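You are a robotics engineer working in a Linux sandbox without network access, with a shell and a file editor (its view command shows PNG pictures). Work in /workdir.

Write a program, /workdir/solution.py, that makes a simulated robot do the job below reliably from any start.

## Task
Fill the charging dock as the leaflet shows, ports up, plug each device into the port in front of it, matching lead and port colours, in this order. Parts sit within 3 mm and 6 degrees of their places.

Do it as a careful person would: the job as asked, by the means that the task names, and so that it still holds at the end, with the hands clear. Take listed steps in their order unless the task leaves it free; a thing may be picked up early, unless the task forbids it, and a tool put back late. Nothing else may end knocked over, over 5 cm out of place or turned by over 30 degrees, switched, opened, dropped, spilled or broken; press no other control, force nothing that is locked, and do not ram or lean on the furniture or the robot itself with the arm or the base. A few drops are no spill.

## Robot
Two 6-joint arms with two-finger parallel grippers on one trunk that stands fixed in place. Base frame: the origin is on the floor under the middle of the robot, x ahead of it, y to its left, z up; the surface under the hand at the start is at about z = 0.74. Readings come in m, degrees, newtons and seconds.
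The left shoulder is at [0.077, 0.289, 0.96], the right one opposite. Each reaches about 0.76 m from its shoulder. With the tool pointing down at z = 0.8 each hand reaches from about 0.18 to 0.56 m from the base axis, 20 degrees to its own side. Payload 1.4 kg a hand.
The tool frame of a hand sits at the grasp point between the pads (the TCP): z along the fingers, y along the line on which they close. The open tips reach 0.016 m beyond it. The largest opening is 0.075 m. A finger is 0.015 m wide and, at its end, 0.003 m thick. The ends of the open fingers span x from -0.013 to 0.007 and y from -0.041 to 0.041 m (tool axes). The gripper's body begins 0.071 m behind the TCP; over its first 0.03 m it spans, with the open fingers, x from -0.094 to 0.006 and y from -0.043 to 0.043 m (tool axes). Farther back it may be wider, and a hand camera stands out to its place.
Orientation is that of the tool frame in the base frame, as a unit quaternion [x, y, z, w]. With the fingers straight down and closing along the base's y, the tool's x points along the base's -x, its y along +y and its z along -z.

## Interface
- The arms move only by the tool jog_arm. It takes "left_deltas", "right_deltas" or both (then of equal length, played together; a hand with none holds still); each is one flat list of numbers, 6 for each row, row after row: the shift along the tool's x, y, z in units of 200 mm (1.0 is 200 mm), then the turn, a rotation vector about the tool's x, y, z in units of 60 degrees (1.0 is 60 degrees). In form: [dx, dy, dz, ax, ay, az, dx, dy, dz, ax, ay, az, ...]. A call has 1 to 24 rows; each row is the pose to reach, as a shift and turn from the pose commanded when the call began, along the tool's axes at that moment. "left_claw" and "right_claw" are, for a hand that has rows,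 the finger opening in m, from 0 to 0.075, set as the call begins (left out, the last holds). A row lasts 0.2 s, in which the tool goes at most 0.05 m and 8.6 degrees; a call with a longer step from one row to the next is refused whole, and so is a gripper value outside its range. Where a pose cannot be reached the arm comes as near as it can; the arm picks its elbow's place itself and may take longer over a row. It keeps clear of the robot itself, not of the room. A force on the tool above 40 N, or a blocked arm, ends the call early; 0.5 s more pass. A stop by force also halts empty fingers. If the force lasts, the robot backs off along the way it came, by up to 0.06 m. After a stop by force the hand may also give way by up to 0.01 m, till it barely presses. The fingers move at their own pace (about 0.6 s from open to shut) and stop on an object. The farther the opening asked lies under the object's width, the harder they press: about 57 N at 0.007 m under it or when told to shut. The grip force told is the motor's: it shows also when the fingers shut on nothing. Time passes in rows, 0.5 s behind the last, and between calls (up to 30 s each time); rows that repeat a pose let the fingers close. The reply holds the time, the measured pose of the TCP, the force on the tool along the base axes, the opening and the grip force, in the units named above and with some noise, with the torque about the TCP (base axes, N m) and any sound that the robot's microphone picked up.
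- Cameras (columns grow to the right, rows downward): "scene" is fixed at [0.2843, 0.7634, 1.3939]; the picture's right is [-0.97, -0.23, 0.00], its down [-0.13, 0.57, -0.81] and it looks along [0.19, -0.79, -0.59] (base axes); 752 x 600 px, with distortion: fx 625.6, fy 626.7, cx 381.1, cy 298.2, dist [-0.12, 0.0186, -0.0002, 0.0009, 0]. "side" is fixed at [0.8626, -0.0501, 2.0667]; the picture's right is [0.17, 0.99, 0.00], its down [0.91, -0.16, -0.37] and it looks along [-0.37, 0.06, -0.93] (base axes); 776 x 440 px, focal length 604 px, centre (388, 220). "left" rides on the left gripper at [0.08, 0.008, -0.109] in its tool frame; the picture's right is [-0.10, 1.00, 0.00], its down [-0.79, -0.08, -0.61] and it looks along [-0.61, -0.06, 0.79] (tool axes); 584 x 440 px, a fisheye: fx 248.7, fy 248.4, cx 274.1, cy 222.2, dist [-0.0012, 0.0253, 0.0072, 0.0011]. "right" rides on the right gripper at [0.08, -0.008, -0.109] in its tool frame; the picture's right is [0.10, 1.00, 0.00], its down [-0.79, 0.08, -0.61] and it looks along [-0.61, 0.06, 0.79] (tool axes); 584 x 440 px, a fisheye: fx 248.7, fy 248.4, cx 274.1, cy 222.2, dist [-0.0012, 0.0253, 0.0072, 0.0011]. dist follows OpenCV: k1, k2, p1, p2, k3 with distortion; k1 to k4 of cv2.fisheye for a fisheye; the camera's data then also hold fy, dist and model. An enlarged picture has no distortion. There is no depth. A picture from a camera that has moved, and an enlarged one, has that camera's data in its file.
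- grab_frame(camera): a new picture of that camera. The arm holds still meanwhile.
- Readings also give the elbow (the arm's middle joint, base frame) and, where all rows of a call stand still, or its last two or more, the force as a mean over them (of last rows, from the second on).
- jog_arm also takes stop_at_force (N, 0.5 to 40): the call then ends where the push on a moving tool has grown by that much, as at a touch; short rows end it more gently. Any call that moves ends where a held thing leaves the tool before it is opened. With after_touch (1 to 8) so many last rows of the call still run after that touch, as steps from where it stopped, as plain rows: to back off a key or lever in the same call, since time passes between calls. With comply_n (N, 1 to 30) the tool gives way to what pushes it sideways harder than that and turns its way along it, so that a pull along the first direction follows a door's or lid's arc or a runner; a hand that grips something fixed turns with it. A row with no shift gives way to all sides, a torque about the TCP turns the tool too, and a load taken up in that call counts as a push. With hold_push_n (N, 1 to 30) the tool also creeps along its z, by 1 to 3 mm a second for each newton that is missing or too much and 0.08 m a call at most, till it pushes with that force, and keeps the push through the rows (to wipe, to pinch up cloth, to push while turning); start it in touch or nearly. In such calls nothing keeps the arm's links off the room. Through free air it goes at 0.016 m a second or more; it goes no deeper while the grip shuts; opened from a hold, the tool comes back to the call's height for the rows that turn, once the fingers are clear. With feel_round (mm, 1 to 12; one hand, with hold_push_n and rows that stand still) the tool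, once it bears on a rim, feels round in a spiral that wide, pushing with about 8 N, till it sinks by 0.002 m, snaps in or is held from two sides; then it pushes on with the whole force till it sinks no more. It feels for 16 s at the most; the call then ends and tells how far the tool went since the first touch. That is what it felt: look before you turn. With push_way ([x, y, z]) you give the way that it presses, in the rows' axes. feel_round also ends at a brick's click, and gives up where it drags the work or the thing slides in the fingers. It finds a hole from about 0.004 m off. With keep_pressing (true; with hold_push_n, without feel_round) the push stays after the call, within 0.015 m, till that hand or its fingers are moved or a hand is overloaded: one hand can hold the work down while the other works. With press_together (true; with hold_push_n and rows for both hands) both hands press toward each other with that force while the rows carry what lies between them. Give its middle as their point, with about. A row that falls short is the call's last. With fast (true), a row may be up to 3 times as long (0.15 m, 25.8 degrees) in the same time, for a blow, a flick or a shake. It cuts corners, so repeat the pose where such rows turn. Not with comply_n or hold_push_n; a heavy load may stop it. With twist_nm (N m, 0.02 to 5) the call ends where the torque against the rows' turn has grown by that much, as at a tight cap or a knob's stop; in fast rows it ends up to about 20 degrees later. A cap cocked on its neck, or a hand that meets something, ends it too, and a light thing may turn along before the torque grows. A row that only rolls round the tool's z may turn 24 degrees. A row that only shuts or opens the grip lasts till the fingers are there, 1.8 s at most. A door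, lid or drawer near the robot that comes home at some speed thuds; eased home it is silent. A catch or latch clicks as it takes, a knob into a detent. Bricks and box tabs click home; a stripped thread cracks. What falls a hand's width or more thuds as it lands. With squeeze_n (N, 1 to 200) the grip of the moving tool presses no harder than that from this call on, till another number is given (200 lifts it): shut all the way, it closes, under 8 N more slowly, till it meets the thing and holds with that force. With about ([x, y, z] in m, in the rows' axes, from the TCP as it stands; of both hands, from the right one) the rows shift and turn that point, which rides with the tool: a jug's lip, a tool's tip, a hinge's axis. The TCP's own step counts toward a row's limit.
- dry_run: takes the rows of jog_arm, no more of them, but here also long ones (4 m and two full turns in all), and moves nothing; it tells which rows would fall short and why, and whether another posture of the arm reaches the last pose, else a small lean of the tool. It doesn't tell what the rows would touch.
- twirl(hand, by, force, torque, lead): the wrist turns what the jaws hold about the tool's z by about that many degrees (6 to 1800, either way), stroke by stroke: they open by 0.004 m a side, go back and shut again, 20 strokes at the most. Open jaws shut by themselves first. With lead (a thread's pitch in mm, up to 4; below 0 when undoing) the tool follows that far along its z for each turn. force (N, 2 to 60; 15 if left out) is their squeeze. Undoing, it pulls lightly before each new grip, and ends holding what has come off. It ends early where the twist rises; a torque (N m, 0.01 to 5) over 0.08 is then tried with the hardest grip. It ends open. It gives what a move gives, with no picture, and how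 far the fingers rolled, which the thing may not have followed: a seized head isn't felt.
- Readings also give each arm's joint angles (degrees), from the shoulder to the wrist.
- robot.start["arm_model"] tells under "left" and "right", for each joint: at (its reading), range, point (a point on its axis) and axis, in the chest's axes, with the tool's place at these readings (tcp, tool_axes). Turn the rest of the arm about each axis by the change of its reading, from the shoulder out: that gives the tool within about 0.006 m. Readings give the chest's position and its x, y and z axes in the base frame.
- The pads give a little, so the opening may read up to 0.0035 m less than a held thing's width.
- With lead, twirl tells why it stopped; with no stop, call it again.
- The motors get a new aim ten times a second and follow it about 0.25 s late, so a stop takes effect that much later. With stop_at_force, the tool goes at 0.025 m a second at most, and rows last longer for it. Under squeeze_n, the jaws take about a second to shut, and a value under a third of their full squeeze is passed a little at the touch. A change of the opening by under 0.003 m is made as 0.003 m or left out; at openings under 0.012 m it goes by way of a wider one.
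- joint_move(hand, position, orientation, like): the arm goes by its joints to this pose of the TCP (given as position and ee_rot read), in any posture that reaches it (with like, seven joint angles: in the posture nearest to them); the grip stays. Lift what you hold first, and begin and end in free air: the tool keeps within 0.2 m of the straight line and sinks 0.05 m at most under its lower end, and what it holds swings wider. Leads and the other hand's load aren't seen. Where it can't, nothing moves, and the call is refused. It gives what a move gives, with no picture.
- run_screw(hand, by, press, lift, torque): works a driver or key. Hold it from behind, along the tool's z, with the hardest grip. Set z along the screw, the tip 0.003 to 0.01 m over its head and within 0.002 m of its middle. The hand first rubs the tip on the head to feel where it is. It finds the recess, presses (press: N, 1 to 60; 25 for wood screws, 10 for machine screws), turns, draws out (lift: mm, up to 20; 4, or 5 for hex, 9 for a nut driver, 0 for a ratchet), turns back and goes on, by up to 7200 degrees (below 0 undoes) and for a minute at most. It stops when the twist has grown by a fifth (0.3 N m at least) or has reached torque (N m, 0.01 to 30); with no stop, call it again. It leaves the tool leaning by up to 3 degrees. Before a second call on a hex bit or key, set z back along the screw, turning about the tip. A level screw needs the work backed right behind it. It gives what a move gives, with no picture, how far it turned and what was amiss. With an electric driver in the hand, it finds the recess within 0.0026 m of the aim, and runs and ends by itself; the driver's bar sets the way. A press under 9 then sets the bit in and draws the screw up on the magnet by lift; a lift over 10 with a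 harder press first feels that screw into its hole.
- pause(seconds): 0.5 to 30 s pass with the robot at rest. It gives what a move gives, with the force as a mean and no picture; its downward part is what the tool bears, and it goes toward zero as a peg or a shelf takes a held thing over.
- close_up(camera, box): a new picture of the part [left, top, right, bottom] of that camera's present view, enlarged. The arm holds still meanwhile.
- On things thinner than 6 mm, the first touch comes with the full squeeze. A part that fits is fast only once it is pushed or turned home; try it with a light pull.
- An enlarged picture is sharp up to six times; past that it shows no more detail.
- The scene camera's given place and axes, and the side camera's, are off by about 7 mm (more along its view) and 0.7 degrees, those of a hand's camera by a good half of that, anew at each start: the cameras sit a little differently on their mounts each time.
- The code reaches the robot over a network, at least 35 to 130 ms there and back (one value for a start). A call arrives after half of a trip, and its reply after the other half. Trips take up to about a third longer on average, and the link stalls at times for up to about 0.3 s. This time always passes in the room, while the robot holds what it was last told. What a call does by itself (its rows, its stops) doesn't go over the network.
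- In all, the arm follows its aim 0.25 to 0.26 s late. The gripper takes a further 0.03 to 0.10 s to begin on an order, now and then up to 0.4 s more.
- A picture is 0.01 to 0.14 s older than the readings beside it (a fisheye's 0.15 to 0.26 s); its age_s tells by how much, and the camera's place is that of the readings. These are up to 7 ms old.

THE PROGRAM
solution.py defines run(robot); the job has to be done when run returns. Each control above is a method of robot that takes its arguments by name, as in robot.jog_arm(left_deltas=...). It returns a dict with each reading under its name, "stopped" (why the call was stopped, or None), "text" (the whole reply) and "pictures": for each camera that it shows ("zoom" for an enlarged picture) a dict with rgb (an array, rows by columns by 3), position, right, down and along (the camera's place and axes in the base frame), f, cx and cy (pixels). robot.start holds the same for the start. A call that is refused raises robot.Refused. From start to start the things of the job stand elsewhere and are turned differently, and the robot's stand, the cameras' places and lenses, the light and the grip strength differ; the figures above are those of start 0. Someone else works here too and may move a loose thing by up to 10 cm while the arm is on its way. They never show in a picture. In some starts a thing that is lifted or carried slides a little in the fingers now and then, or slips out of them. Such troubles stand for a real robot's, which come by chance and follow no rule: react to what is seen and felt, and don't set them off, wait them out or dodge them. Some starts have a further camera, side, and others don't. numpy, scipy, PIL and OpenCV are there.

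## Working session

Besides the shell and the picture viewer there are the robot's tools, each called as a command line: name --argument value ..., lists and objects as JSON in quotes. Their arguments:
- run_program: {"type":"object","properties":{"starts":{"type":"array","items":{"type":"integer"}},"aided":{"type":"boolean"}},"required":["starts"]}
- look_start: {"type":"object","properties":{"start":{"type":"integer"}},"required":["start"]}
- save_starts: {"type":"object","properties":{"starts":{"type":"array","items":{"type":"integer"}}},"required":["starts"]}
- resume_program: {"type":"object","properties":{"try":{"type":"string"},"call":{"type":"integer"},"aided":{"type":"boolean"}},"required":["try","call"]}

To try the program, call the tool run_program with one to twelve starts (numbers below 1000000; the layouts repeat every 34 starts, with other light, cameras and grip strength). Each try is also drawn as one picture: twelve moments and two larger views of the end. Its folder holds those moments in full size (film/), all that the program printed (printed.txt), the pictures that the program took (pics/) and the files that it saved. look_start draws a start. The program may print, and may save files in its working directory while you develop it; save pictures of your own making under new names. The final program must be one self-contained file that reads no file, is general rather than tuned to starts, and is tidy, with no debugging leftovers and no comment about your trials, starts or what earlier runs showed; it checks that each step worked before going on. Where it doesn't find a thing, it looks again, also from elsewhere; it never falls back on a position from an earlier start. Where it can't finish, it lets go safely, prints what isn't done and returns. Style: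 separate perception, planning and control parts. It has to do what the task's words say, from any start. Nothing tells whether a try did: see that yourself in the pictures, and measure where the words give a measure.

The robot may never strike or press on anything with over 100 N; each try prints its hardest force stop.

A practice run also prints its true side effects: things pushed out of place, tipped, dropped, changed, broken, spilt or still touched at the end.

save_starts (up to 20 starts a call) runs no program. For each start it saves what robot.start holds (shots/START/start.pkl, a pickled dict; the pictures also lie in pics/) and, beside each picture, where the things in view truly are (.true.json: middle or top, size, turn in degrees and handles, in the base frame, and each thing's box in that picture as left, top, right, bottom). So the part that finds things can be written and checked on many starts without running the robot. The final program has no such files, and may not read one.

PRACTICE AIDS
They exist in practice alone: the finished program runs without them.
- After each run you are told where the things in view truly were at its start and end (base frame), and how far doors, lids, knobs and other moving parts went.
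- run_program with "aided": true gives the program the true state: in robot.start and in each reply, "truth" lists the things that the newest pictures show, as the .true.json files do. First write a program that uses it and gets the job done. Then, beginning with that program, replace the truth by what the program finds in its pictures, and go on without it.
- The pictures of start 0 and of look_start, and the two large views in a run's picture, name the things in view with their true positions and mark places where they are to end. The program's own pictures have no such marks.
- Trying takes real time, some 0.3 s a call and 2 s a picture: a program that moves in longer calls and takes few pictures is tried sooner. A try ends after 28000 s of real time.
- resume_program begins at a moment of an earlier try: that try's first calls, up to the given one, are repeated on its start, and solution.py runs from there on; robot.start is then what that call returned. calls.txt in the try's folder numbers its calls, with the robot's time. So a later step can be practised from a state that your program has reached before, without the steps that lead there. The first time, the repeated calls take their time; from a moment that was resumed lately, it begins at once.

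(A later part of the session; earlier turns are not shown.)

```bash
cd /workdir && cat src/70_arm.py src/50_kin.py src/52_calib.py
```

```text
# ======================================================================
# Control: one arm
# ======================================================================

ROW_UNITS = np.r_[[0.2] * 3, [np.radians(60)] * 3]


class Arm:
    """Moves one arm to true poses and takes pictures with its camera.

    `offset` is what the calibration was last seen to miss; it fades as the hand goes elsewhere.
    """

    MOST_TRIM, NEGLIGIBLE = spreads(5, 1.5), spreads(0, 0.3)

    def __init__(self, robot, name, chain):
        self.robot, self.name, self.chain = robot, name, chain
        self.lens = View(robot.start["pictures"][name])
        self.calibration = Calibration(chain, inverse(chain.tool) @ self.lens.told)
        self.planner = Planner(chain, self.calibration)
        self.table = self.lens.table
        self.partner, self.snapped = None, False
        self.take(robot.start)
        self.command = self.reading
        self.load = NO_LOAD
        self.offset, self.trim = np.zeros(6), np.zeros(6)

    def take(self, reply):
        rotation = Rotation.from_quat(reply[f"{self.name}_ee_rot"]).as_matrix()
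        self.reading = pose(reply[f"{self.name}_position"], rotation)
        self.opening = float(np.clip(reply[f"{self.name}_width"], 0, WIDE_OPEN))
        self.force, self.squeeze = np.array(reply[f"{self.name}_ft_force"]), reply[f"{self.name}_finger_force"]
        self.snapped |= "snap" in str(reply.get("heard"))

    @property
    def tool(self):
        """Where the tool truly is."""
        return nudged(self.calibration.true_tool(self.reading), self.offset)

    @property
    def aim(self):
        """Where the tool would be if nothing held it back."""
        return nudged(self.calibration.true_tool(self.command), self.offset)

    def solids(self):
        """The arm as it stands, for telling what it hides."""
        joints = self.calibration.bent(self.calibration.posture(self.reading))[0]
        bones = [joints[0], *joints[1:4], (self.tool @ self.chain.crossing)[:3]]
        rods = [Solid.rod(start, end, 0.1) for start, end in zip(bones, bones[1:])]
        return rods + [solid.placed(self.tool) for solid in [*gripper_solids(self.opening), *WRIST_SOLIDS]]

    def play(self, tools, rest=1, claw=None, **options):
        """Runs through true poses, one a row. Tells whether it got to the end; a hard knock is a setback."""
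        tools = np.concatenate([tools] + [tools[-1:]] * rest) @ inverse(nudged(np.eye(4), self.offset))
        readings = self.calibration.reading_for(tools)
        if claw is not None:
            options[f"{self.name}_claw"] = float(np.clip(claw, 0, WIDE_OPEN))
        for rows in np.array_split(readings, -(-len(readings) // 24)):
            deltas = (gap(self.command, rows) / ROW_UNITS).ravel().tolist()
            try:
                reply = self.robot.jog_arm(**{f"{self.name}_deltas": deltas}, **options)
            except self.robot.Refused as refusal:
                raise Setback(f"the {self.name} arm refused a move: {refusal}") from None
            self.take(reply)
            self.command = rows[-1]
            if reply["stopped"] or "out of reach" in reply["text"]:
                self.command = self.reading
                if reply["stopped"] and "as much as was asked" in reply["stopped"]:
                    return False
                raise Setback(f"the {self.name} arm was stopped: {reply['stopped'] or 'out of reach'}")
        return True

    def slide(self, tool, step=12 * MM, **options):
        """Goes straight to a pose."""
        return self.play(line(self.aim, tool, step), **options)

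    def travel(self, tool, solids, pace=1.0):
        """Goes to a pose by a free way."""
        corners = self.planner.route(self.aim, tool, solids + self.partner.solids(), self.opening, self.load)
        legs = [self.planner.sweep(a, b, pace * 42 * MM, pace * 7.5) for a, b in zip(corners, corners[1:])]
        rows = np.concatenate([np.concatenate([leg, leg[-1:]]) for leg in legs])
        distances, angles = apart(self.aim, rows)
        offsets = np.minimum.accumulate(np.exp(-(distances / 0.12) ** 2 - (angles / 45) ** 2))[:, None] * self.offset
        self.offset, self.trim = offsets[-1], np.zeros(6)
        self.play(nudged(rows, self.offset - offsets))
        distance, angle = apart(self.command, self.reading)
        if distance > 4 * MM or angle > 0.8:
            self.command = self.reading
            self.slide(tool)

    def settle(self, tool, swing_degrees=1.0):
        """Goes to a pose close by, rocks the joints' friction off there and makes up for any sag."""
        rocking = ((-1) ** np.arange(9) * np.linspace(1, 0, 9))[:, None] * spreads(0, swing_degrees)
        for _ in range(2):
            self.play(np.concatenate([line(self.aim, tool, 6 * MM), nudged(tool, rocking)]), rest=0)
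            lag = gap(self.command, self.reading)
            if np.all(np.abs(lag) < spreads(1.5, 0.5)):
                return
            trim = np.clip(self.trim + 0.8 * lag, -self.MOST_TRIM, self.MOST_TRIM)
            self.command, self.trim = nudged(self.command, trim - self.trim), trim

    def make_up(self, point=np.eye(4), share=1.0):
        """Adds to the coming moves a share of what a frame on the hand lags behind its aim, but for the last bit of its turn."""
        lag = gap(self.command @ point, self.reading @ point)
        lag -= np.clip(lag, -self.NEGLIGIBLE, self.NEGLIGIBLE)
        self.command = nudged(self.command @ point, lag * share) @ inverse(point)

    def set_fingers(self, opening, **options):
        self.play(self.aim[None], rest=3, claw=opening, **options)

    def reopen(self, opening, solids):
        """Changes the opening of empty fingers, first rising till they have the room."""
        if abs(opening - self.opening) > 3 * MM:
            tools = shifted(self.aim, lattice((0, -0.03), [0], (0, 0.025, 0.05, 0.09)))
            room = np.min([self.planner.clearance(tools, solids, width) for width in np.linspace(self.opening, opening, 7)], 0)
            best = np.where(self.planner.slack(tools) > 2, np.minimum(room, 7 * MM), -1).argmax()
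            if best:
                self.travel(tools[best], solids)
            self.set_fingers(opening)

    def rise(self, solids):
        """Goes up, and a little back if it must, till the hand is well clear."""
        tools = shifted(self.aim, lattice((0, -0.03), [0], np.arange(0, 0.17, 0.02)))
        room = np.minimum(self.planner.clearance(tools, solids, self.opening, self.load), Planner.MARGIN)
        best = np.where(self.planner.slack(tools) > 2, room, -1).argmax()
        if best:
            self.slide(tools[best], 20 * MM)

    def placed(self, view):
        view.frame = self.tool @ self.calibration.mount
        view.blockers = [solid.placed(self.tool) for solid in gripper_solids(self.opening)] + self.partner.solids()
        return view

    def posed(self, picture):
        view = View(picture, self.table)
        self.reading = view.told @ inverse(self.calibration.nominal_mount)
        return self.placed(view)

    def ready(self):
        """The camera as it is now, for telling what it would see."""
        return self.placed(self.lens)

    def trust(self, view):
        """Takes the hand's pose from a view of its camera that has been set right."""
        self.offset = gap(self.calibration.true_tool(self.reading), view.frame @ inverse(self.calibration.mount))
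        self.placed(view)

    def glance(self):
        """A wide picture."""
        return self.posed(self.robot.grab_frame(camera=self.name)["pictures"][self.name])

    def look(self, points, margin=6):
        """A close picture of some points, as far as the camera covers them."""
        box = self.ready().box_around(points, margin)
        return self.posed(self.robot.close_up(camera=self.name, box=box)["pictures"]["zoom"])


# ======================================================================
# Planning: the arm's kinematics
# ======================================================================

JOINTS = [0, 1, 3, 4, 5, 6]
JOINT_STIFFNESS = np.array([154.0, 180.0, 209.0, 12.6, 13.4, 14.0])
DOWN = np.diag([-1.0, 1.0, -1.0])


def hand_rotation(yaw=0.0, tilt=0.0):
    """Fingers down and camera toward the robot, then tilted fingers-forward, then yawed."""
    return turn(Z, yaw) @ turn(-Y, tilt) @ DOWN


class Chain:
    """Forward and inverse kinematics of one arm. Angles are in degrees."""

    def __init__(self, model, chest):
        self.home = np.array(model["at"])[JOINTS]
        self.limits = np.array(model["range"])[JOINTS]
        self.points = apply(chest, np.array(model["point"])[JOINTS])
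        self.axes = unit(np.array(model["axis"])[JOINTS] @ chest[:3, :3].T)
        self.tool = chest @ pose(model["tcp"], Rotation.from_matrix(np.array(model["tool_axes"]).T).as_matrix())
        self.twists = pose(np.cross(self.points, self.axes), cross_matrix(self.axes)) - np.diag([0, 0, 0, 1])
        self.side = np.sign(self.points[0, 1])
        base, shoulder, elbow, wrist, knuckle, flange = self.points
        crossing = flange + self.axes[5] * np.dot(knuckle - flange, self.axes[5])
        self.crossing = np.r_[apply(inverse(self.tool), crossing), 1]
        self.root = np.r_[base[:2], shoulder[2]]
        self.lengths = np.linalg.norm([shoulder - self.root, elbow - shoulder, wrist - elbow, crossing - wrist], axis=1)
        self.zero = np.zeros(6)
        self.zero = self.home - self.solve(self.tool)[0]

    def links(self, angles):
        """Points and axes of the joints, and the pose of the tool."""
        changes = np.radians(angles - self.home)[..., None, None]
        steps = np.eye(4) + np.sin(changes) * self.twists + (1 - np.cos(changes)) * (self.twists @ self.twists)
        frames = np.stack(list(itertools.accumulate(np.moveaxis(steps, -3, 0), np.matmul)), -3)
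        points = dot(frames[..., :3, :3], self.points[:, None]) + frames[..., :3, 3]
        return points, dot(frames[..., :3, :3], self.axes[:, None]), frames[..., 5, :, :] @ self.tool

    def forward(self, angles):
        return self.links(angles)[2]

    def solve(self, tool):
        """Joint angles for a tool pose, and how many metres are left before the arm is stretched."""
        offset, upper, lower, drop = self.lengths
        crossing = (tool @ self.crossing)[..., :3] - self.root
        bearing = np.arctan2(crossing[..., 1], crossing[..., 0])
        out = unit(crossing * (1, 1, 0))
        tool_x, tool_y, tool_z = (tool[..., :3, k] for k in range(3))
        pitch = np.arctan2(dot(tool_z, out), tool_z[..., 2]) % (2 * np.pi)
        swing = np.arcsin(np.clip(dot(tool_z, np.cross(Z, out)), -1, 1))
        hinge = np.cos(pitch)[..., None] * out - np.sin(pitch)[..., None] * Z
        roll = np.arctan2(dot(hinge, tool_y), dot(hinge, tool_x))
        far = dot(crossing, out) - offset - drop * np.sin(pitch)
        high = crossing[..., 2] - drop * np.cos(pitch)
        span = np.hypot(far, high)
        bend = np.arccos(np.clip((span ** 2 - upper ** 2 - lower ** 2) / (2 * upper * lower), -1, 1))
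        lean = np.arctan2(far, high) - np.arctan2(lower * np.sin(bend), upper + lower * np.cos(bend))
        angles = [-self.side * bearing, lean, bend, pitch - lean - bend, self.side * swing, self.side * roll]
        return np.degrees(np.stack(angles, -1)) + self.zero, upper + lower - span

    def bearing(self, tool, point, newtons):
        """The aims at which the soft joints keep the tool at a pose while it pushes down at a point with each of some forces."""
        angles = self.solve(tool)[0]
        points, axes, model = self.links(angles)
        give = np.c_[newtons] * np.cross(axes, point - points)[:, 2] / JOINT_STIFFNESS
        return self.forward(angles - np.degrees(give)) @ inverse(model) @ tool

    def slack(self, tool):
        """Room to the nearest limit: degrees of a joint, or millimetres of stretch."""
        angles, spare = self.solve(tool)
        return np.minimum(np.minimum(angles - self.limits[:, 0], self.limits[:, 1] - angles).min(-1), spare / MM)


def chains_of(start):
    chest = pose(start["chest position"], Rotation.from_matrix(np.array(start["chest axes"]).T).as_matrix())
    return {hand: Chain(start["arm_model"][hand], chest) for hand in ("left", "right")}


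class Calibration:
    """Learns, from sightings of the dock, where a hand truly is for a given reading.

    It estimates the seat of the camera, the seat of the arm, and each joint's zero and sag.
    """

    PRIOR = np.r_[spreads(4, 0.45), spreads(8, [1.0, 1.2, 0.5]), np.radians([0.8, 0.8, 1.2, 2, 2, 2.5]),
                  np.radians([1e-3, 0.1, 0.2, 0.4, 0.8, 0.5])]
    WOBBLE = spreads(0.45, 0.1)
    LINK_MIDDLES = np.array([[0, 0.5, 0.5, 0, 0, 0], [0, 0, 0.5, 0.5, 0, 0], [0, 0, 0, 0, 1, 0]])
    HAND_MIDDLES = np.array([(-0.044, 0, -0.16), (-0.04, 0, -0.1)])
    BORNE = np.triu(np.ones((6, 5)), -1) * [1.0, 0.9, 0.45, 0.4, 0.6]

    def __init__(self, chain, nominal_mount):
        self.chain, self.nominal_mount = chain, nominal_mount
        self.values = np.zeros(len(self.PRIOR))
        self.covariance = np.diag(self.PRIOR ** 2)
        self.sightings, self.seats = [], []

    @property
    def mount(self):
        """The camera's pose in the tool frame."""
        return nudged(self.nominal_mount, self.values[:6])

    def posture(self, reading):
        """The joint angles behind a reading, and the torques that the arm's weight puts on them."""
        angles = self.chain.solve(reading)[0]
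        points, axes, tool = self.chain.links(angles)
        places = np.concatenate([self.LINK_MIDDLES @ points, apply(tool, self.HAND_MIDDLES)], -2)
        levers = np.cross(places[..., None, :, :] - points[..., None, :], -9.81 * Z)
        torques = dot(dot(levers, axes[..., None, :]), self.BORNE)
        return angles, torques, inverse(tool) @ reading

    def bent(self, posture):
        """Points and axes of the joints, and the pose of the tool, as they truly are."""
        angles, torques, remainder = posture
        root = pose(self.chain.root)
        seat = nudged(root, self.values[6:12]) @ inverse(root)
        points, axes, tool = self.chain.links(angles + np.degrees(self.values[12:18] + self.values[18:] * torques))
        return apply(seat, points), axes @ seat[:3, :3].T, seat @ tool @ remainder

    def true_tool(self, reading):
        return self.bent(self.posture(reading))[2]

    def reading_for(self, tool):
        reading = tool
        for _ in range(3):
            reading = reading @ inverse(self.true_tool(reading)) @ tool
        return reading

    def camera_and_slopes(self, posture):
        points, axes, tool = self.bent(posture)
        camera = tool @ self.mount
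        joints = np.vstack([np.cross(axes, camera[:3, 3] - points) @ camera[:3, :3], axes @ camera[:3, :3]])
        joints = np.hstack([joints[:6], joints[6:]]).T
        return camera, np.hstack([np.eye(6), adjoint(inverse(camera) @ pose(self.chain.root)), joints, joints * posture[1]])

    def add_sighting(self, reading, camera, dock, information):
        """Takes in a camera pose that was measured against the dock."""
        carry = adjoint(inverse(camera) @ dock)
        noise = carry @ np.linalg.inv(information + np.diag(spreads(100, 30) ** -2)) @ carry.T
        self.sightings.append((self.posture(reading), camera, np.linalg.inv(noise + np.diag(self.WOBBLE ** 2))))
        self.refit(3 if len(self.sightings) < 8 else 1)

    def add_seat(self, mount, information):
        """Takes in a camera seat that was measured against the fingers."""
        self.seats.append((mount, information))
        self.refit(2)

    def refit(self, rounds):
        for _ in range(rounds):
            normal = np.diag(self.PRIOR ** -2.0)
            pull = -normal @ self.values
            for mount, information in self.seats:
                normal[:6, :6] += information
                pull[:6] += information @ gap(self.mount, mount)
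            for posture, measured, information in self.sightings:
                camera, slopes = self.camera_and_slopes(posture)
                error = gap(camera, measured)
                expected = np.linalg.inv(information) + slopes @ self.covariance @ slopes.T
                trust = 1 / (1 + (error @ np.linalg.solve(expected, error) / 40) ** 2)
                normal += trust * slopes.T @ information @ slopes
                pull += trust * slopes.T @ information @ error
            self.values = self.values + np.linalg.solve(normal, pull)
        self.covariance = np.linalg.inv(normal)
```

```bash
cd /workdir && cat src/72_eyes.py
```

```text
# ======================================================================
# Control: looking
# ======================================================================

KINDRED = {"grey": "white"}
DOCK_PATTERN = lattice((-0.06, 0.05), (-0.11, 0.11), [0])


class FixedCamera:
    """A camera of the room."""

    def __init__(self, robot, name, arms):
        self.robot, self.name, self.arms = robot, name, arms
        self.lens = View(robot.start["pictures"][name])
        self.error = np.eye(4)

    def posed(self, picture):
        view = View(picture, self.lens.table)
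        view.frame = self.error @ view.told
        view.blockers = self.ready().blockers
        return view

    def ready(self):
        """The camera as it is now, for telling what it would see."""
        self.lens.frame = self.error @ self.lens.told
        self.lens.blockers = [solid for arm in self.arms for solid in arm.solids()]
        return self.lens

    def glance(self):
        return self.posed(self.robot.grab_frame(camera=self.name)["pictures"][self.name])

    def look(self, points, margin=6):
        box = self.ready().box_around(points, margin)
        return self.posed(self.robot.close_up(camera=self.name, box=box)["pictures"]["zoom"])

    def register(self, dock):
        """Corrects the camera's pose by the dock."""
        view = self.look(apply(dock, DOCK_PATTERN), 25)
        model = DOCK_EDGES.placed(inverse(view.frame) @ dock)
        seen = search_dock(view)[1]
        start = view.frame if seen is None else seen @ inverse(dock) @ view.frame
        fit = fit_pose([view], lambda *_: model, view.frame, spreads([8, 8, 12], 1.0), (7 * MM, *FINE_REACHES), start)
        print("register", self.name, fit.support, gap(view.frame, fit.frame) * U)
        if fit.support > 0.35:
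            self.error = view.frame @ inverse(fit.frame) @ self.error


class Eyes:
    """Brings cameras to bear on things, and keeps them calibrated."""

    def __init__(self, robot, arms, scene):
        self.arms, self.scene = arms, scene
        self.fixed = [FixedCamera(robot, name, arms) for name in ("scene", "side") if name in robot.start["pictures"]]

    def park(self, arm):
        rest = pose((0.24, arm.chain.side * 0.52, 0.99), hand_rotation(arm.chain.side * 30, 10))
        if apart(arm.tool, rest)[0] > 0.04:
            if not self.scene.surveyed:
                arm.rise(self.scene.obstacles())
            arm.travel(rest, self.scene.obstacles())

    def call(self, arm):
        """Clears the table for one arm."""
        self.park(arm.partner)

    def dock_in(self, view):
        """The dock's fit in a view, without any guess."""
        score, frame = search_dock(view)
        if score < 0.9:
            return Fit(frame, np.zeros((6, 6)), 0.0, 0)
        return fit_pose([view], lambda *_: DOCK_EDGES, frame, spreads([15, 15, 1], [0.3, 0.3, 4]), (6 * MM, *FINE_REACHES[:3]))

    def find_dock(self):
        def views():
            yield from (camera.glance() for camera in self.fixed)
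            for arm, y in itertools.product(self.arms[::-1], (-0.1, 0.1, -0.3)):
                yield from (arm.glance() for _ in self.tour(arm, np.array([0.48, y, TABLE_Z]), (0.3, 0.42), 50, 1))

        for view in views():
            fit = self.dock_in(view)
            if fit.support > 0.5:
                self.scene.set_dock(flat_pose(*fit.frame[:2, 3], TABLE_Z + DOCK_SIZE[2], yaw_of(fit.frame)))
                return
        raise Setback("the dock is nowhere to be seen")

    def tour(self, arm, target, distances, elevation, count, subject=()):
        """Brings a hand's camera to look at a point, time after time, from sides that differ as much as they can."""
        obstacles = self.scene.obstacles()
        tools = arm.planner.viewpoints(target, distances, obstacles, arm.opening, elevation)
        eyes = (tools @ arm.calibration.mount)[:, :3, 3]
        clear = in_sight(target, eyes, self.scene.solids(*subject), -MM)
        if not clear.any():
            return
        self.call(arm)
        tools, sights = tools[clear], unit(eyes[clear] - target)
        angles = arm.chain.solve(tools)[0] * Planner.EFFORT
        effort = lambda: np.linalg.norm(angles - arm.chain.solve(arm.tool)[0] * Planner.EFFORT, axis=-1)
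        traits = np.c_[sights, angles / 120]
        chosen = [np.argmin(effort() / 400 - sights[:, 2])]
        while len(chosen) < min(count, len(tools)):
            chosen.append(np.linalg.norm(traits[:, None] - traits[chosen], axis=-1).min(1).argmax())
        while chosen:
            tool = tools[chosen.pop(0)]
            if arm.planner.slack(tool) > 2:
                arm.travel(tool, obstacles)
                yield
            chosen.sort(key=effort().__getitem__)

    def seat_camera(self, arm):
        """Measures how the camera sits on the hand, by the fingers."""
        for opening in (0.02, WIDE_OPEN):
            arm.set_fingers(opening)
            view = arm.look(apply(arm.tool, lattice([0.007], np.array([-1, 1]) * (opening / 2 + 0.012), (0.02, -0.035))))
            view.frame, view.blockers = np.eye(4), []
            fit = fit_pose([view], lambda *_: finger_edges(arm.opening), inverse(arm.calibration.mount),
                           spreads(5, 0.6), (8 * MM, 6 * MM, *FINE_REACHES))
            if fit.support > 0.6:
                carry = adjoint(inverse(fit.frame))
                arm.calibration.add_seat(inverse(fit.frame), carry.T @ fit.information @ carry)

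    def sight_dock(self, arm):
        """Learns where the hand truly is from one picture of the dock."""
        dock = self.scene.dock
        view = arm.look(apply(dock, DOCK_PATTERN), 15)
        starts = (search_dock(view, rise * MM)[1] for rise in (0, 10, -10, 20, -20))
        for start in itertools.chain([dock], starts):
            fit = fit_pose([view], lambda *_: DOCK_EDGES, dock, spreads(30, 8), (6 * MM, *FINE_REACHES), start)
            if fit.support > 0.62:
                print("sight", round(fit.support, 2), gap(dock, fit.frame) * U)
                arm.calibration.add_sighting(arm.reading, dock @ inverse(fit.frame) @ view.frame, dock, fit.information)
                return
        print("sight failed")

    def calibrate(self, arm):
        self.seat_camera(arm)
        target = self.scene.dock[:3, 3] + 0.02 * Z + 0.04 * arm.chain.side * Y
        for count in (8, 4, 4):
            for _ in self.tour(arm, target, (0.22, 0.34), 30, count):
                self.sight_dock(arm)
            if len(arm.calibration.sightings) >= 6:
                return
        raise Setback(f"the {arm.name} hand's camera does not make out the dock")

    def overview(self, arms):
        """Wide pictures from above of the table before some arms."""
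        views = []
        for arm in sorted(arms, key=lambda arm: abs(arm.tool[1, 3])):
            arm.rise(self.scene.obstacles())
            for x, y in ((0.36, 0.0), (0.52, 0.1), (0.52, 0.35), (0.33, 0.35)):
                target = np.array([x, y * arm.chain.side, TABLE_Z + 0.04])
                views += [arm.glance() for _ in self.tour(arm, target, (0.28, 0.42), 48, 1, self.scene.parts)]
        self.park(arm)
        views += [camera.glance() for camera in self.fixed]
        return views

    def evidence(self, views, part):
        others = [other for other in self.scene.parts if other is not part and other.frame is not None]
        tint = part.shape.body.tint
        alike = [other.solid for other in others if KINDRED.get(other.shape.body.tint, other.shape.body.tint) == KINDRED.get(tint, tint)]
        alike += [Solid.box(lead.port.frame @ pose(lead.port.depth * Z), RING_SIZE) for lead in self.scene.leads if lead.colour == tint]
        veils = ("grey", "black") if part is self.scene.rack else ()
        return [Evidence(view, tint, self.scene.solids(part), alike + ROBOT_STAND, veils) for view in views]

    def find_rack(self, views):
        """Finds the rack, and by what stands in it which way round it is."""
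        scene = self.scene
        found = search(RACK, self.evidence(views, scene.rack), (*TABLE_AREA[0], TABLE_Z + 6 * MM),
                       (*TABLE_AREA[1], TABLE_Z + RACK.size[2]), STANDING)
        if not found or found[0][0] < 0.15:
            raise Setback("the rack is nowhere to be seen")
        contents = {part: part.place.seat for part in scene.within(scene.rack_slots)}
        frames = found[0][1] @ HALF_TURNS
        scores = sum((agreement(part.shape, frames @ seat, self.evidence(views, part), 4 * MM)
                      for part, seat in contents.items() if part.shape is not DIVIDER), np.zeros(2))
        members = [(RACK, np.eye(4))] + [(part.shape, seat) for part, seat in contents.items()]

        def model(view, frame):
            solids = [shape.solid(frame @ seat) for shape, seat in members]
            return Edges.join([shape_edges(shape, view, frame @ seat, solids[:k] + solids[k + 1:] + scene.solids()).placed(seat)
                               for k, (shape, seat) in enumerate(members)])

        fit = fit_pose(views, model, frames[scores.argmax()], spreads([8, 8, 0.1], [0.01, 0.01, 3]), (9 * MM, 6 * MM, 4 * MM, 3 * MM))
        print("rack", round(found[0][0], 2), round(fit.support, 2), fit.frame[:3, 3] * 1000, yaw_of(fit.frame))
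        scene.set_rack(fit.frame)

    def likely_poses(self, views, part):
        """Searches the whole table for a part, first as it would stand, then in any pose. Gives merits and poses."""
        evidence, shape, found = self.evidence(views, part), part.shape, []
        corners = (*TABLE_AREA[0], TABLE_Z + 3 * MM), (*TABLE_AREA[1], TABLE_Z + shape.size[2])
        for stances in (STANDING, LYING)[shape is DIVIDER:]:
            for score, frame, _ in search(shape, evidence, *corners, stances, tumbling=stances is LYING):
                fit = fit_part(views, shape, frame, pose(apply(frame, shape.body.centre)), spreads([6, 6, 0.5], [0.3, 0.3, 8]),
                               self.scene.solids(part), WIDE_REACHES[1:4])
                found.append((score + fit.support * min(fit.count / 300, 1), fit.frame))
            found.sort(key=lambda entry: -entry[0])
            if found and found[0][0] > 0.9:
                break
        print("find", shape.name, [(round(f[0], 2), f[1][:3, 3] * 1000) for f in found[:3]])
        return found

    def find(self, views, part):
        for merit, frame in self.likely_poses(views, part)[:4]:
            part.frame = frame
            if (merit > 0.9 and part.standing) or self.confirm(part, 3):
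                return
        part.frame = None
        raise Setback(f"the {part.shape.name} is nowhere to be seen")

    def survey(self):
        """Finds the rack and all dividers and devices that are not in the dock."""
        scene = self.scene
        views = self.overview(self.arms)
        loose = [part for part in scene.devices[::-1] + scene.dividers if not part.depth]
        for part in [scene.rack, *loose, *scene.within(scene.rack_slots)]:
            part.frame = None
        self.find_rack(views)
        for part in loose:
            self.find(views, part)
        for view in views[::-1]:
            scene.note_bare(view)
        scene.surveyed = True

    def close_views(self, target, half_width, count):
        """Close pictures, from above and from several sides, of what lies around a point."""
        for arm in sorted(self.arms, key=lambda arm: arm.chain.side * (0.1 - target[1])):
            around = target + CUBE * (2 * half_width, 2 * half_width, 0.02)
            views = [arm.look(around) for _ in self.tour(arm, target, half_width + np.array([0.13, 0.23]), 52, count, self.scene.plugs)]
            if views:
                return views
        return []

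    def identify_plugs(self, lead, spot):
        """Takes a close look at a spot, and tells apart the missing plugs of a lead that are there."""
        views, options = self.close_views(spot, 0.055, 2), []
        for plug in (plug for plug in lead.loose_plugs if plug.frame is None and views):
            options += [(*option, plug) for option in plug_poses(plug.shape, views, self.evidence(views, plug), spot, self.scene.solids())]
        for merit, frame, plug in sorted(options, key=lambda option: -option[0]):
            others = [other.middle for other, _ in lead.ends if other.frame is not None]
            if merit > 1.0 and plug.frame is None and all(np.linalg.norm(apply(frame, plug.shape.body.centre) - other) > 11 * MM for other in others):
                goal = dict(lead.ends)[plug]
                plug.frame, plug.place = frame, goal if frame[2, 2] > 0.9 and apart(frame, goal.frame)[0] < 9 * MM else None
                print("  plug", plug.shape.name, round(merit, 2), frame[:3, 3] * 1000, frame[:3, 2], frame[2, 0].round(2))
                for view in views: NOTES.append(("fit", view.call, plug.shape.name, frame))

    def find_plugs(self, lead):
        """Searches for a lead's loose plugs: before the dock, then before the right arm, then everywhere."""
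        lead.stir()
        sweeps = (lambda: self.close_views(lead.waiting_spot - 0.06 * lead.outward, 0.15, 3),
                  lambda: self.overview(self.arms[1:]), lambda: self.overview(self.arms))
        for sweep in sweeps[not lead.handled:]:
            views, looked_at = sweep(), []
            for view in views[::-1]:
                self.scene.note_bare(view)
            for spot in blobs(lead.narrow.shape, self.evidence(views, lead.loose_plugs[0]), (*TABLE_AREA[0], TABLE_Z + 4 * MM),
                              (*TABLE_AREA[1], TABLE_Z + 0.07), 5):
                if all(np.linalg.norm(spot - other) > 0.03 for other in looked_at):
                    looked_at.append(spot)
                    print("  spot", lead.colour, spot * 1000)
                    self.identify_plugs(lead, spot)
                if all(plug.frame is not None for plug in lead.loose_plugs):
                    return
        if all(plug.frame is None for plug in lead.loose_plugs):
            raise Setback(f"the {lead.colour} lead is nowhere to be seen")

    def find_cord(self, lead):
        """Points at which a lead's cord lies free on the table behind its loose plugs, and its direction there."""
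        behind = [plug.middle + 0.09 * unit(plug.frame[:3, 2] * (1, 1, 0)) for plug in lead.loose_plugs if plug.frame is not None]
        middle = np.r_[np.mean(behind, 0)[:2], TABLE_Z]
        views = self.close_views(middle, 0.11, 3)
        if not views:
            raise Setback(f"the {lead.colour} lead is out of sight")
        points, yaws = cord_points(views, lead.colour, middle - 0.13, middle + 0.13, self.scene.solids())
        behind_plugs = lead.distance_to_tips(points) > 0.055
        return points[behind_plugs], yaws[behind_plugs]

    def anchored(self, view, place, others, shift_mm):
        """Sets a view right by a device's socket, or else by the edges around a place. Tells whether that worked."""
        if place.is_socket and anchor_at_socket(view, place.mouth, others, 3.0):
            return True
        return anchor(view, self.scene.landmarks(place, view), others, shift_mm)

    def post_watcher(self, hold, place):
        """Brings the free hand's camera to where it sees a held plug and its port from the side."""
        arm, target = hold.arm.partner, place.mouth[:3, 3]
        solids = self.scene.solids() + [solid.placed(pose(target - hold.frame[:3, 3] + 4 * MM * Z)) for solid in hold.arm.solids()]
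        tools = arm.planner.viewpoints(target, (0.23, 0.34), solids + hold.arm.solids(), arm.opening, 24)
        eyes = (tools @ arm.calibration.mount)[:, :3, 3]
        clear = np.all([in_sight(point, eyes, solids) for point in target + lattice((-0.005, 0.005), [0], (0.002, 0.008))], 0)
        if clear.any():
            sights = unit(eyes[clear] - target)
            costs = np.abs(np.abs(sights @ hold.arm.tool[:3, 1]) - 0.85) + 0.5 * np.abs(sights[:, 2] - 0.52) + 0.5 / arm.planner.slack(tools[clear])
            print("  WATCH", len(tools), clear.sum(), sights[costs.argmin()], costs.min().round(2))
            with contextlib.suppress(Setback):
                arm.travel(tools[clear][costs.argmin()], self.scene.obstacles())

    def side_views(self, cameras, shape, frame, place):
        """Pictures from those of some cameras that see a part's lower end and what it is to go into."""
        scene, skin = self.scene, shape.skin()
        points = apply(frame, skin)
        for camera in cameras:
            if camera.ready().sees(points[skin[:, 2] < (0.3 if shape.is_plug else 0.5) * shape.size[2]], scene.solids()).mean() > 0.5:
                view = camera.look(points, 20)
                if self.anchored(view, place, [*scene.solids(place.host), shape.solid(frame)], 2.0):
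                    yield view

    def measure(self, arm, part, shift_mm=6.0):
        """Takes a close look at a part that isn't held, and updates its pose. Tells whether it was seen."""
        scene, shape, place = self.scene, part.shape, part.place
        others = scene.solids(part)
        view = arm.look(apply(part.frame, shape.skin()), 22 if part.depth else 12)
        pivot, prior = pose(part.middle), spreads([shift_mm, shift_mm, 2.5], [0.6, 0.6, shift_mm])
        slack = prior * 1.5 if place or part.standing else spreads(1.5 * shift_mm, 8)
        if part.is_loose_plug:
            pivot, prior, slack = plug_pivot(shape, part.frame), spreads([4, 4, 0.6], [8, 2, 6]), spreads([5, 5, 0.6], [20, 2, 10])
        elif part.depth and self.anchored(view, place, scene.solids(place.host), min(shift_mm, 4.0)):
            arm.trust(view)
            pivot, prior = place.frame @ pose(place.depth / 2 * Z), spreads([0.6, 0.6, 2.0 if shape.is_plug else 0.4], [2.5, 1.0, 1.0])
            slack = spreads([1, 1, 3], [4, 5, 2])
        fit = best_fit([view], shape, part.frame, pivot, prior, slack, others, 0.62 if part.depth and not shape.is_plug else 0.86)
        share = colour_share([view], shape, fit.frame, others)
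        print("  measure", shape.name, round(fit.support, 2), fit.count, round(share, 2), gap(part.frame, fit.frame) * U)
        NOTES.append(("fit", view.call, shape.name, fit.frame))
        if fit.support < (0.72 if share < 0.4 else 0.55) or fit.count < 25:
            return False
        part.frame = port_up(view, shape, fit.frame, others) if shape.has_port else fit.frame
        return True

    def confirm(self, part, looks=1):
        """Measures a part from wherever it can be seen well. Tells whether it is there."""
        seen, target = 0, apply(part.frame, (0, 0, 0.8 * part.shape.size[2]))
        for arm in sorted(self.arms, key=lambda arm: np.linalg.norm(arm.tool[:3, 3] - target)):
            for _ in self.tour(arm, target, (0.17, 0.3), 35, 3, [part]):
                seen += self.measure(arm, part)
                if seen >= looks:
                    return True
        return seen > 0

    def insist(self, part):
        """It is a setback if a part is not to be seen from anywhere at the place where it should be."""
        if not self.confirm(part):
            part.frame = part.place = None
            raise Setback(f"the {part.shape.name} is not where it was")

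    def inspect(self):
        """Looks once more at every plug; one that has come out is forgotten."""
        for lead in self.scene.leads:
            for plug, _ in lead.ends:
                if not self.confirm(plug):
                    print("GONE", plug.shape.name)
                    plug.frame = plug.place = None

    def gauge(self, hold, place):
        """Measures how a part sits in the hand and, near a deep place, where the hand is."""
        scene, arm, shape = self.scene, hold.arm, hold.part.shape
        others = scene.solids()
        views = [arm.look(apply(hold.frame, shape.skin()), 40 if place.is_socket else 22)]
        if place.depth and self.anchored(views[0], place, [*scene.solids(place.host), shape.solid(hold.frame)], 3.0):
            arm.trust(views[0])
        if place.depth and not shape.is_plug:
            views += self.side_views(self.fixed, shape, hold.frame, place)
        prior = spreads([1.5, 0.4, 1.5], [0.8, 2, 0.8]) if len(views) > 1 else spreads([0.5, 0.4, 0.5], [0.8, 0.6, 0.8])
        fit = best_fit(views, shape, hold.frame, arm.tool @ pose(PAD), prior, spreads([4, 0.5, 4], [1, 9, 1]), others,
                       0.8 if len(views) > 1 else 0.6)
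        share = colour_share(views[:1], shape, fit.frame, others)
        print("  gauge", shape.name, len(views), round(fit.support, 2), fit.count, round(share, 2), gap(hold.frame, fit.frame) * U)
        for view in views: NOTES.append(("fit", view.call, shape.name, fit.frame))
        if fit.support < (0.6 if share < 0.35 and not shape.is_plug else 0.45):
            raise Setback(f"the {shape.name} is not in the hand as it should be")
        hold.seen_at(fit.frame)
        if shape.is_plug:
            self.gauge_from_side(hold, place, views[0].eye)

    def gauge_from_side(self, hold, place, eye):
        """Measures what the hand's own camera tells badly: how far from it a held plug's tip is, and how the plug leans."""
        shape, tip = hold.part.shape, hold.frame[:3, 3]
        sight = unit(tip - eye)
        across = unit(np.cross(hold.arm.tool[:3, 1], sight))
        pivot = pose(tip, np.c_[across, np.cross(sight, across), sight])
        for view in self.side_views([hold.arm.partner, *self.fixed], shape, hold.frame, place):
            fit = best_fit([view], shape, hold.frame, pivot, spreads([0.6, 0.3, 2.5], [0.3, 2.5, 0.3]),
                           spreads([0.6, 0.3, 4], [0.3, 7, 0.3]), self.scene.solids(), 0.7)
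            print("  side", round(fit.support, 2), fit.count, gap(hold.frame, fit.frame) * U)
            NOTES.append(("fit", view.call, shape.name, fit.frame))
            if fit.support > 0.5:
                return hold.seen_at(fit.frame)
```

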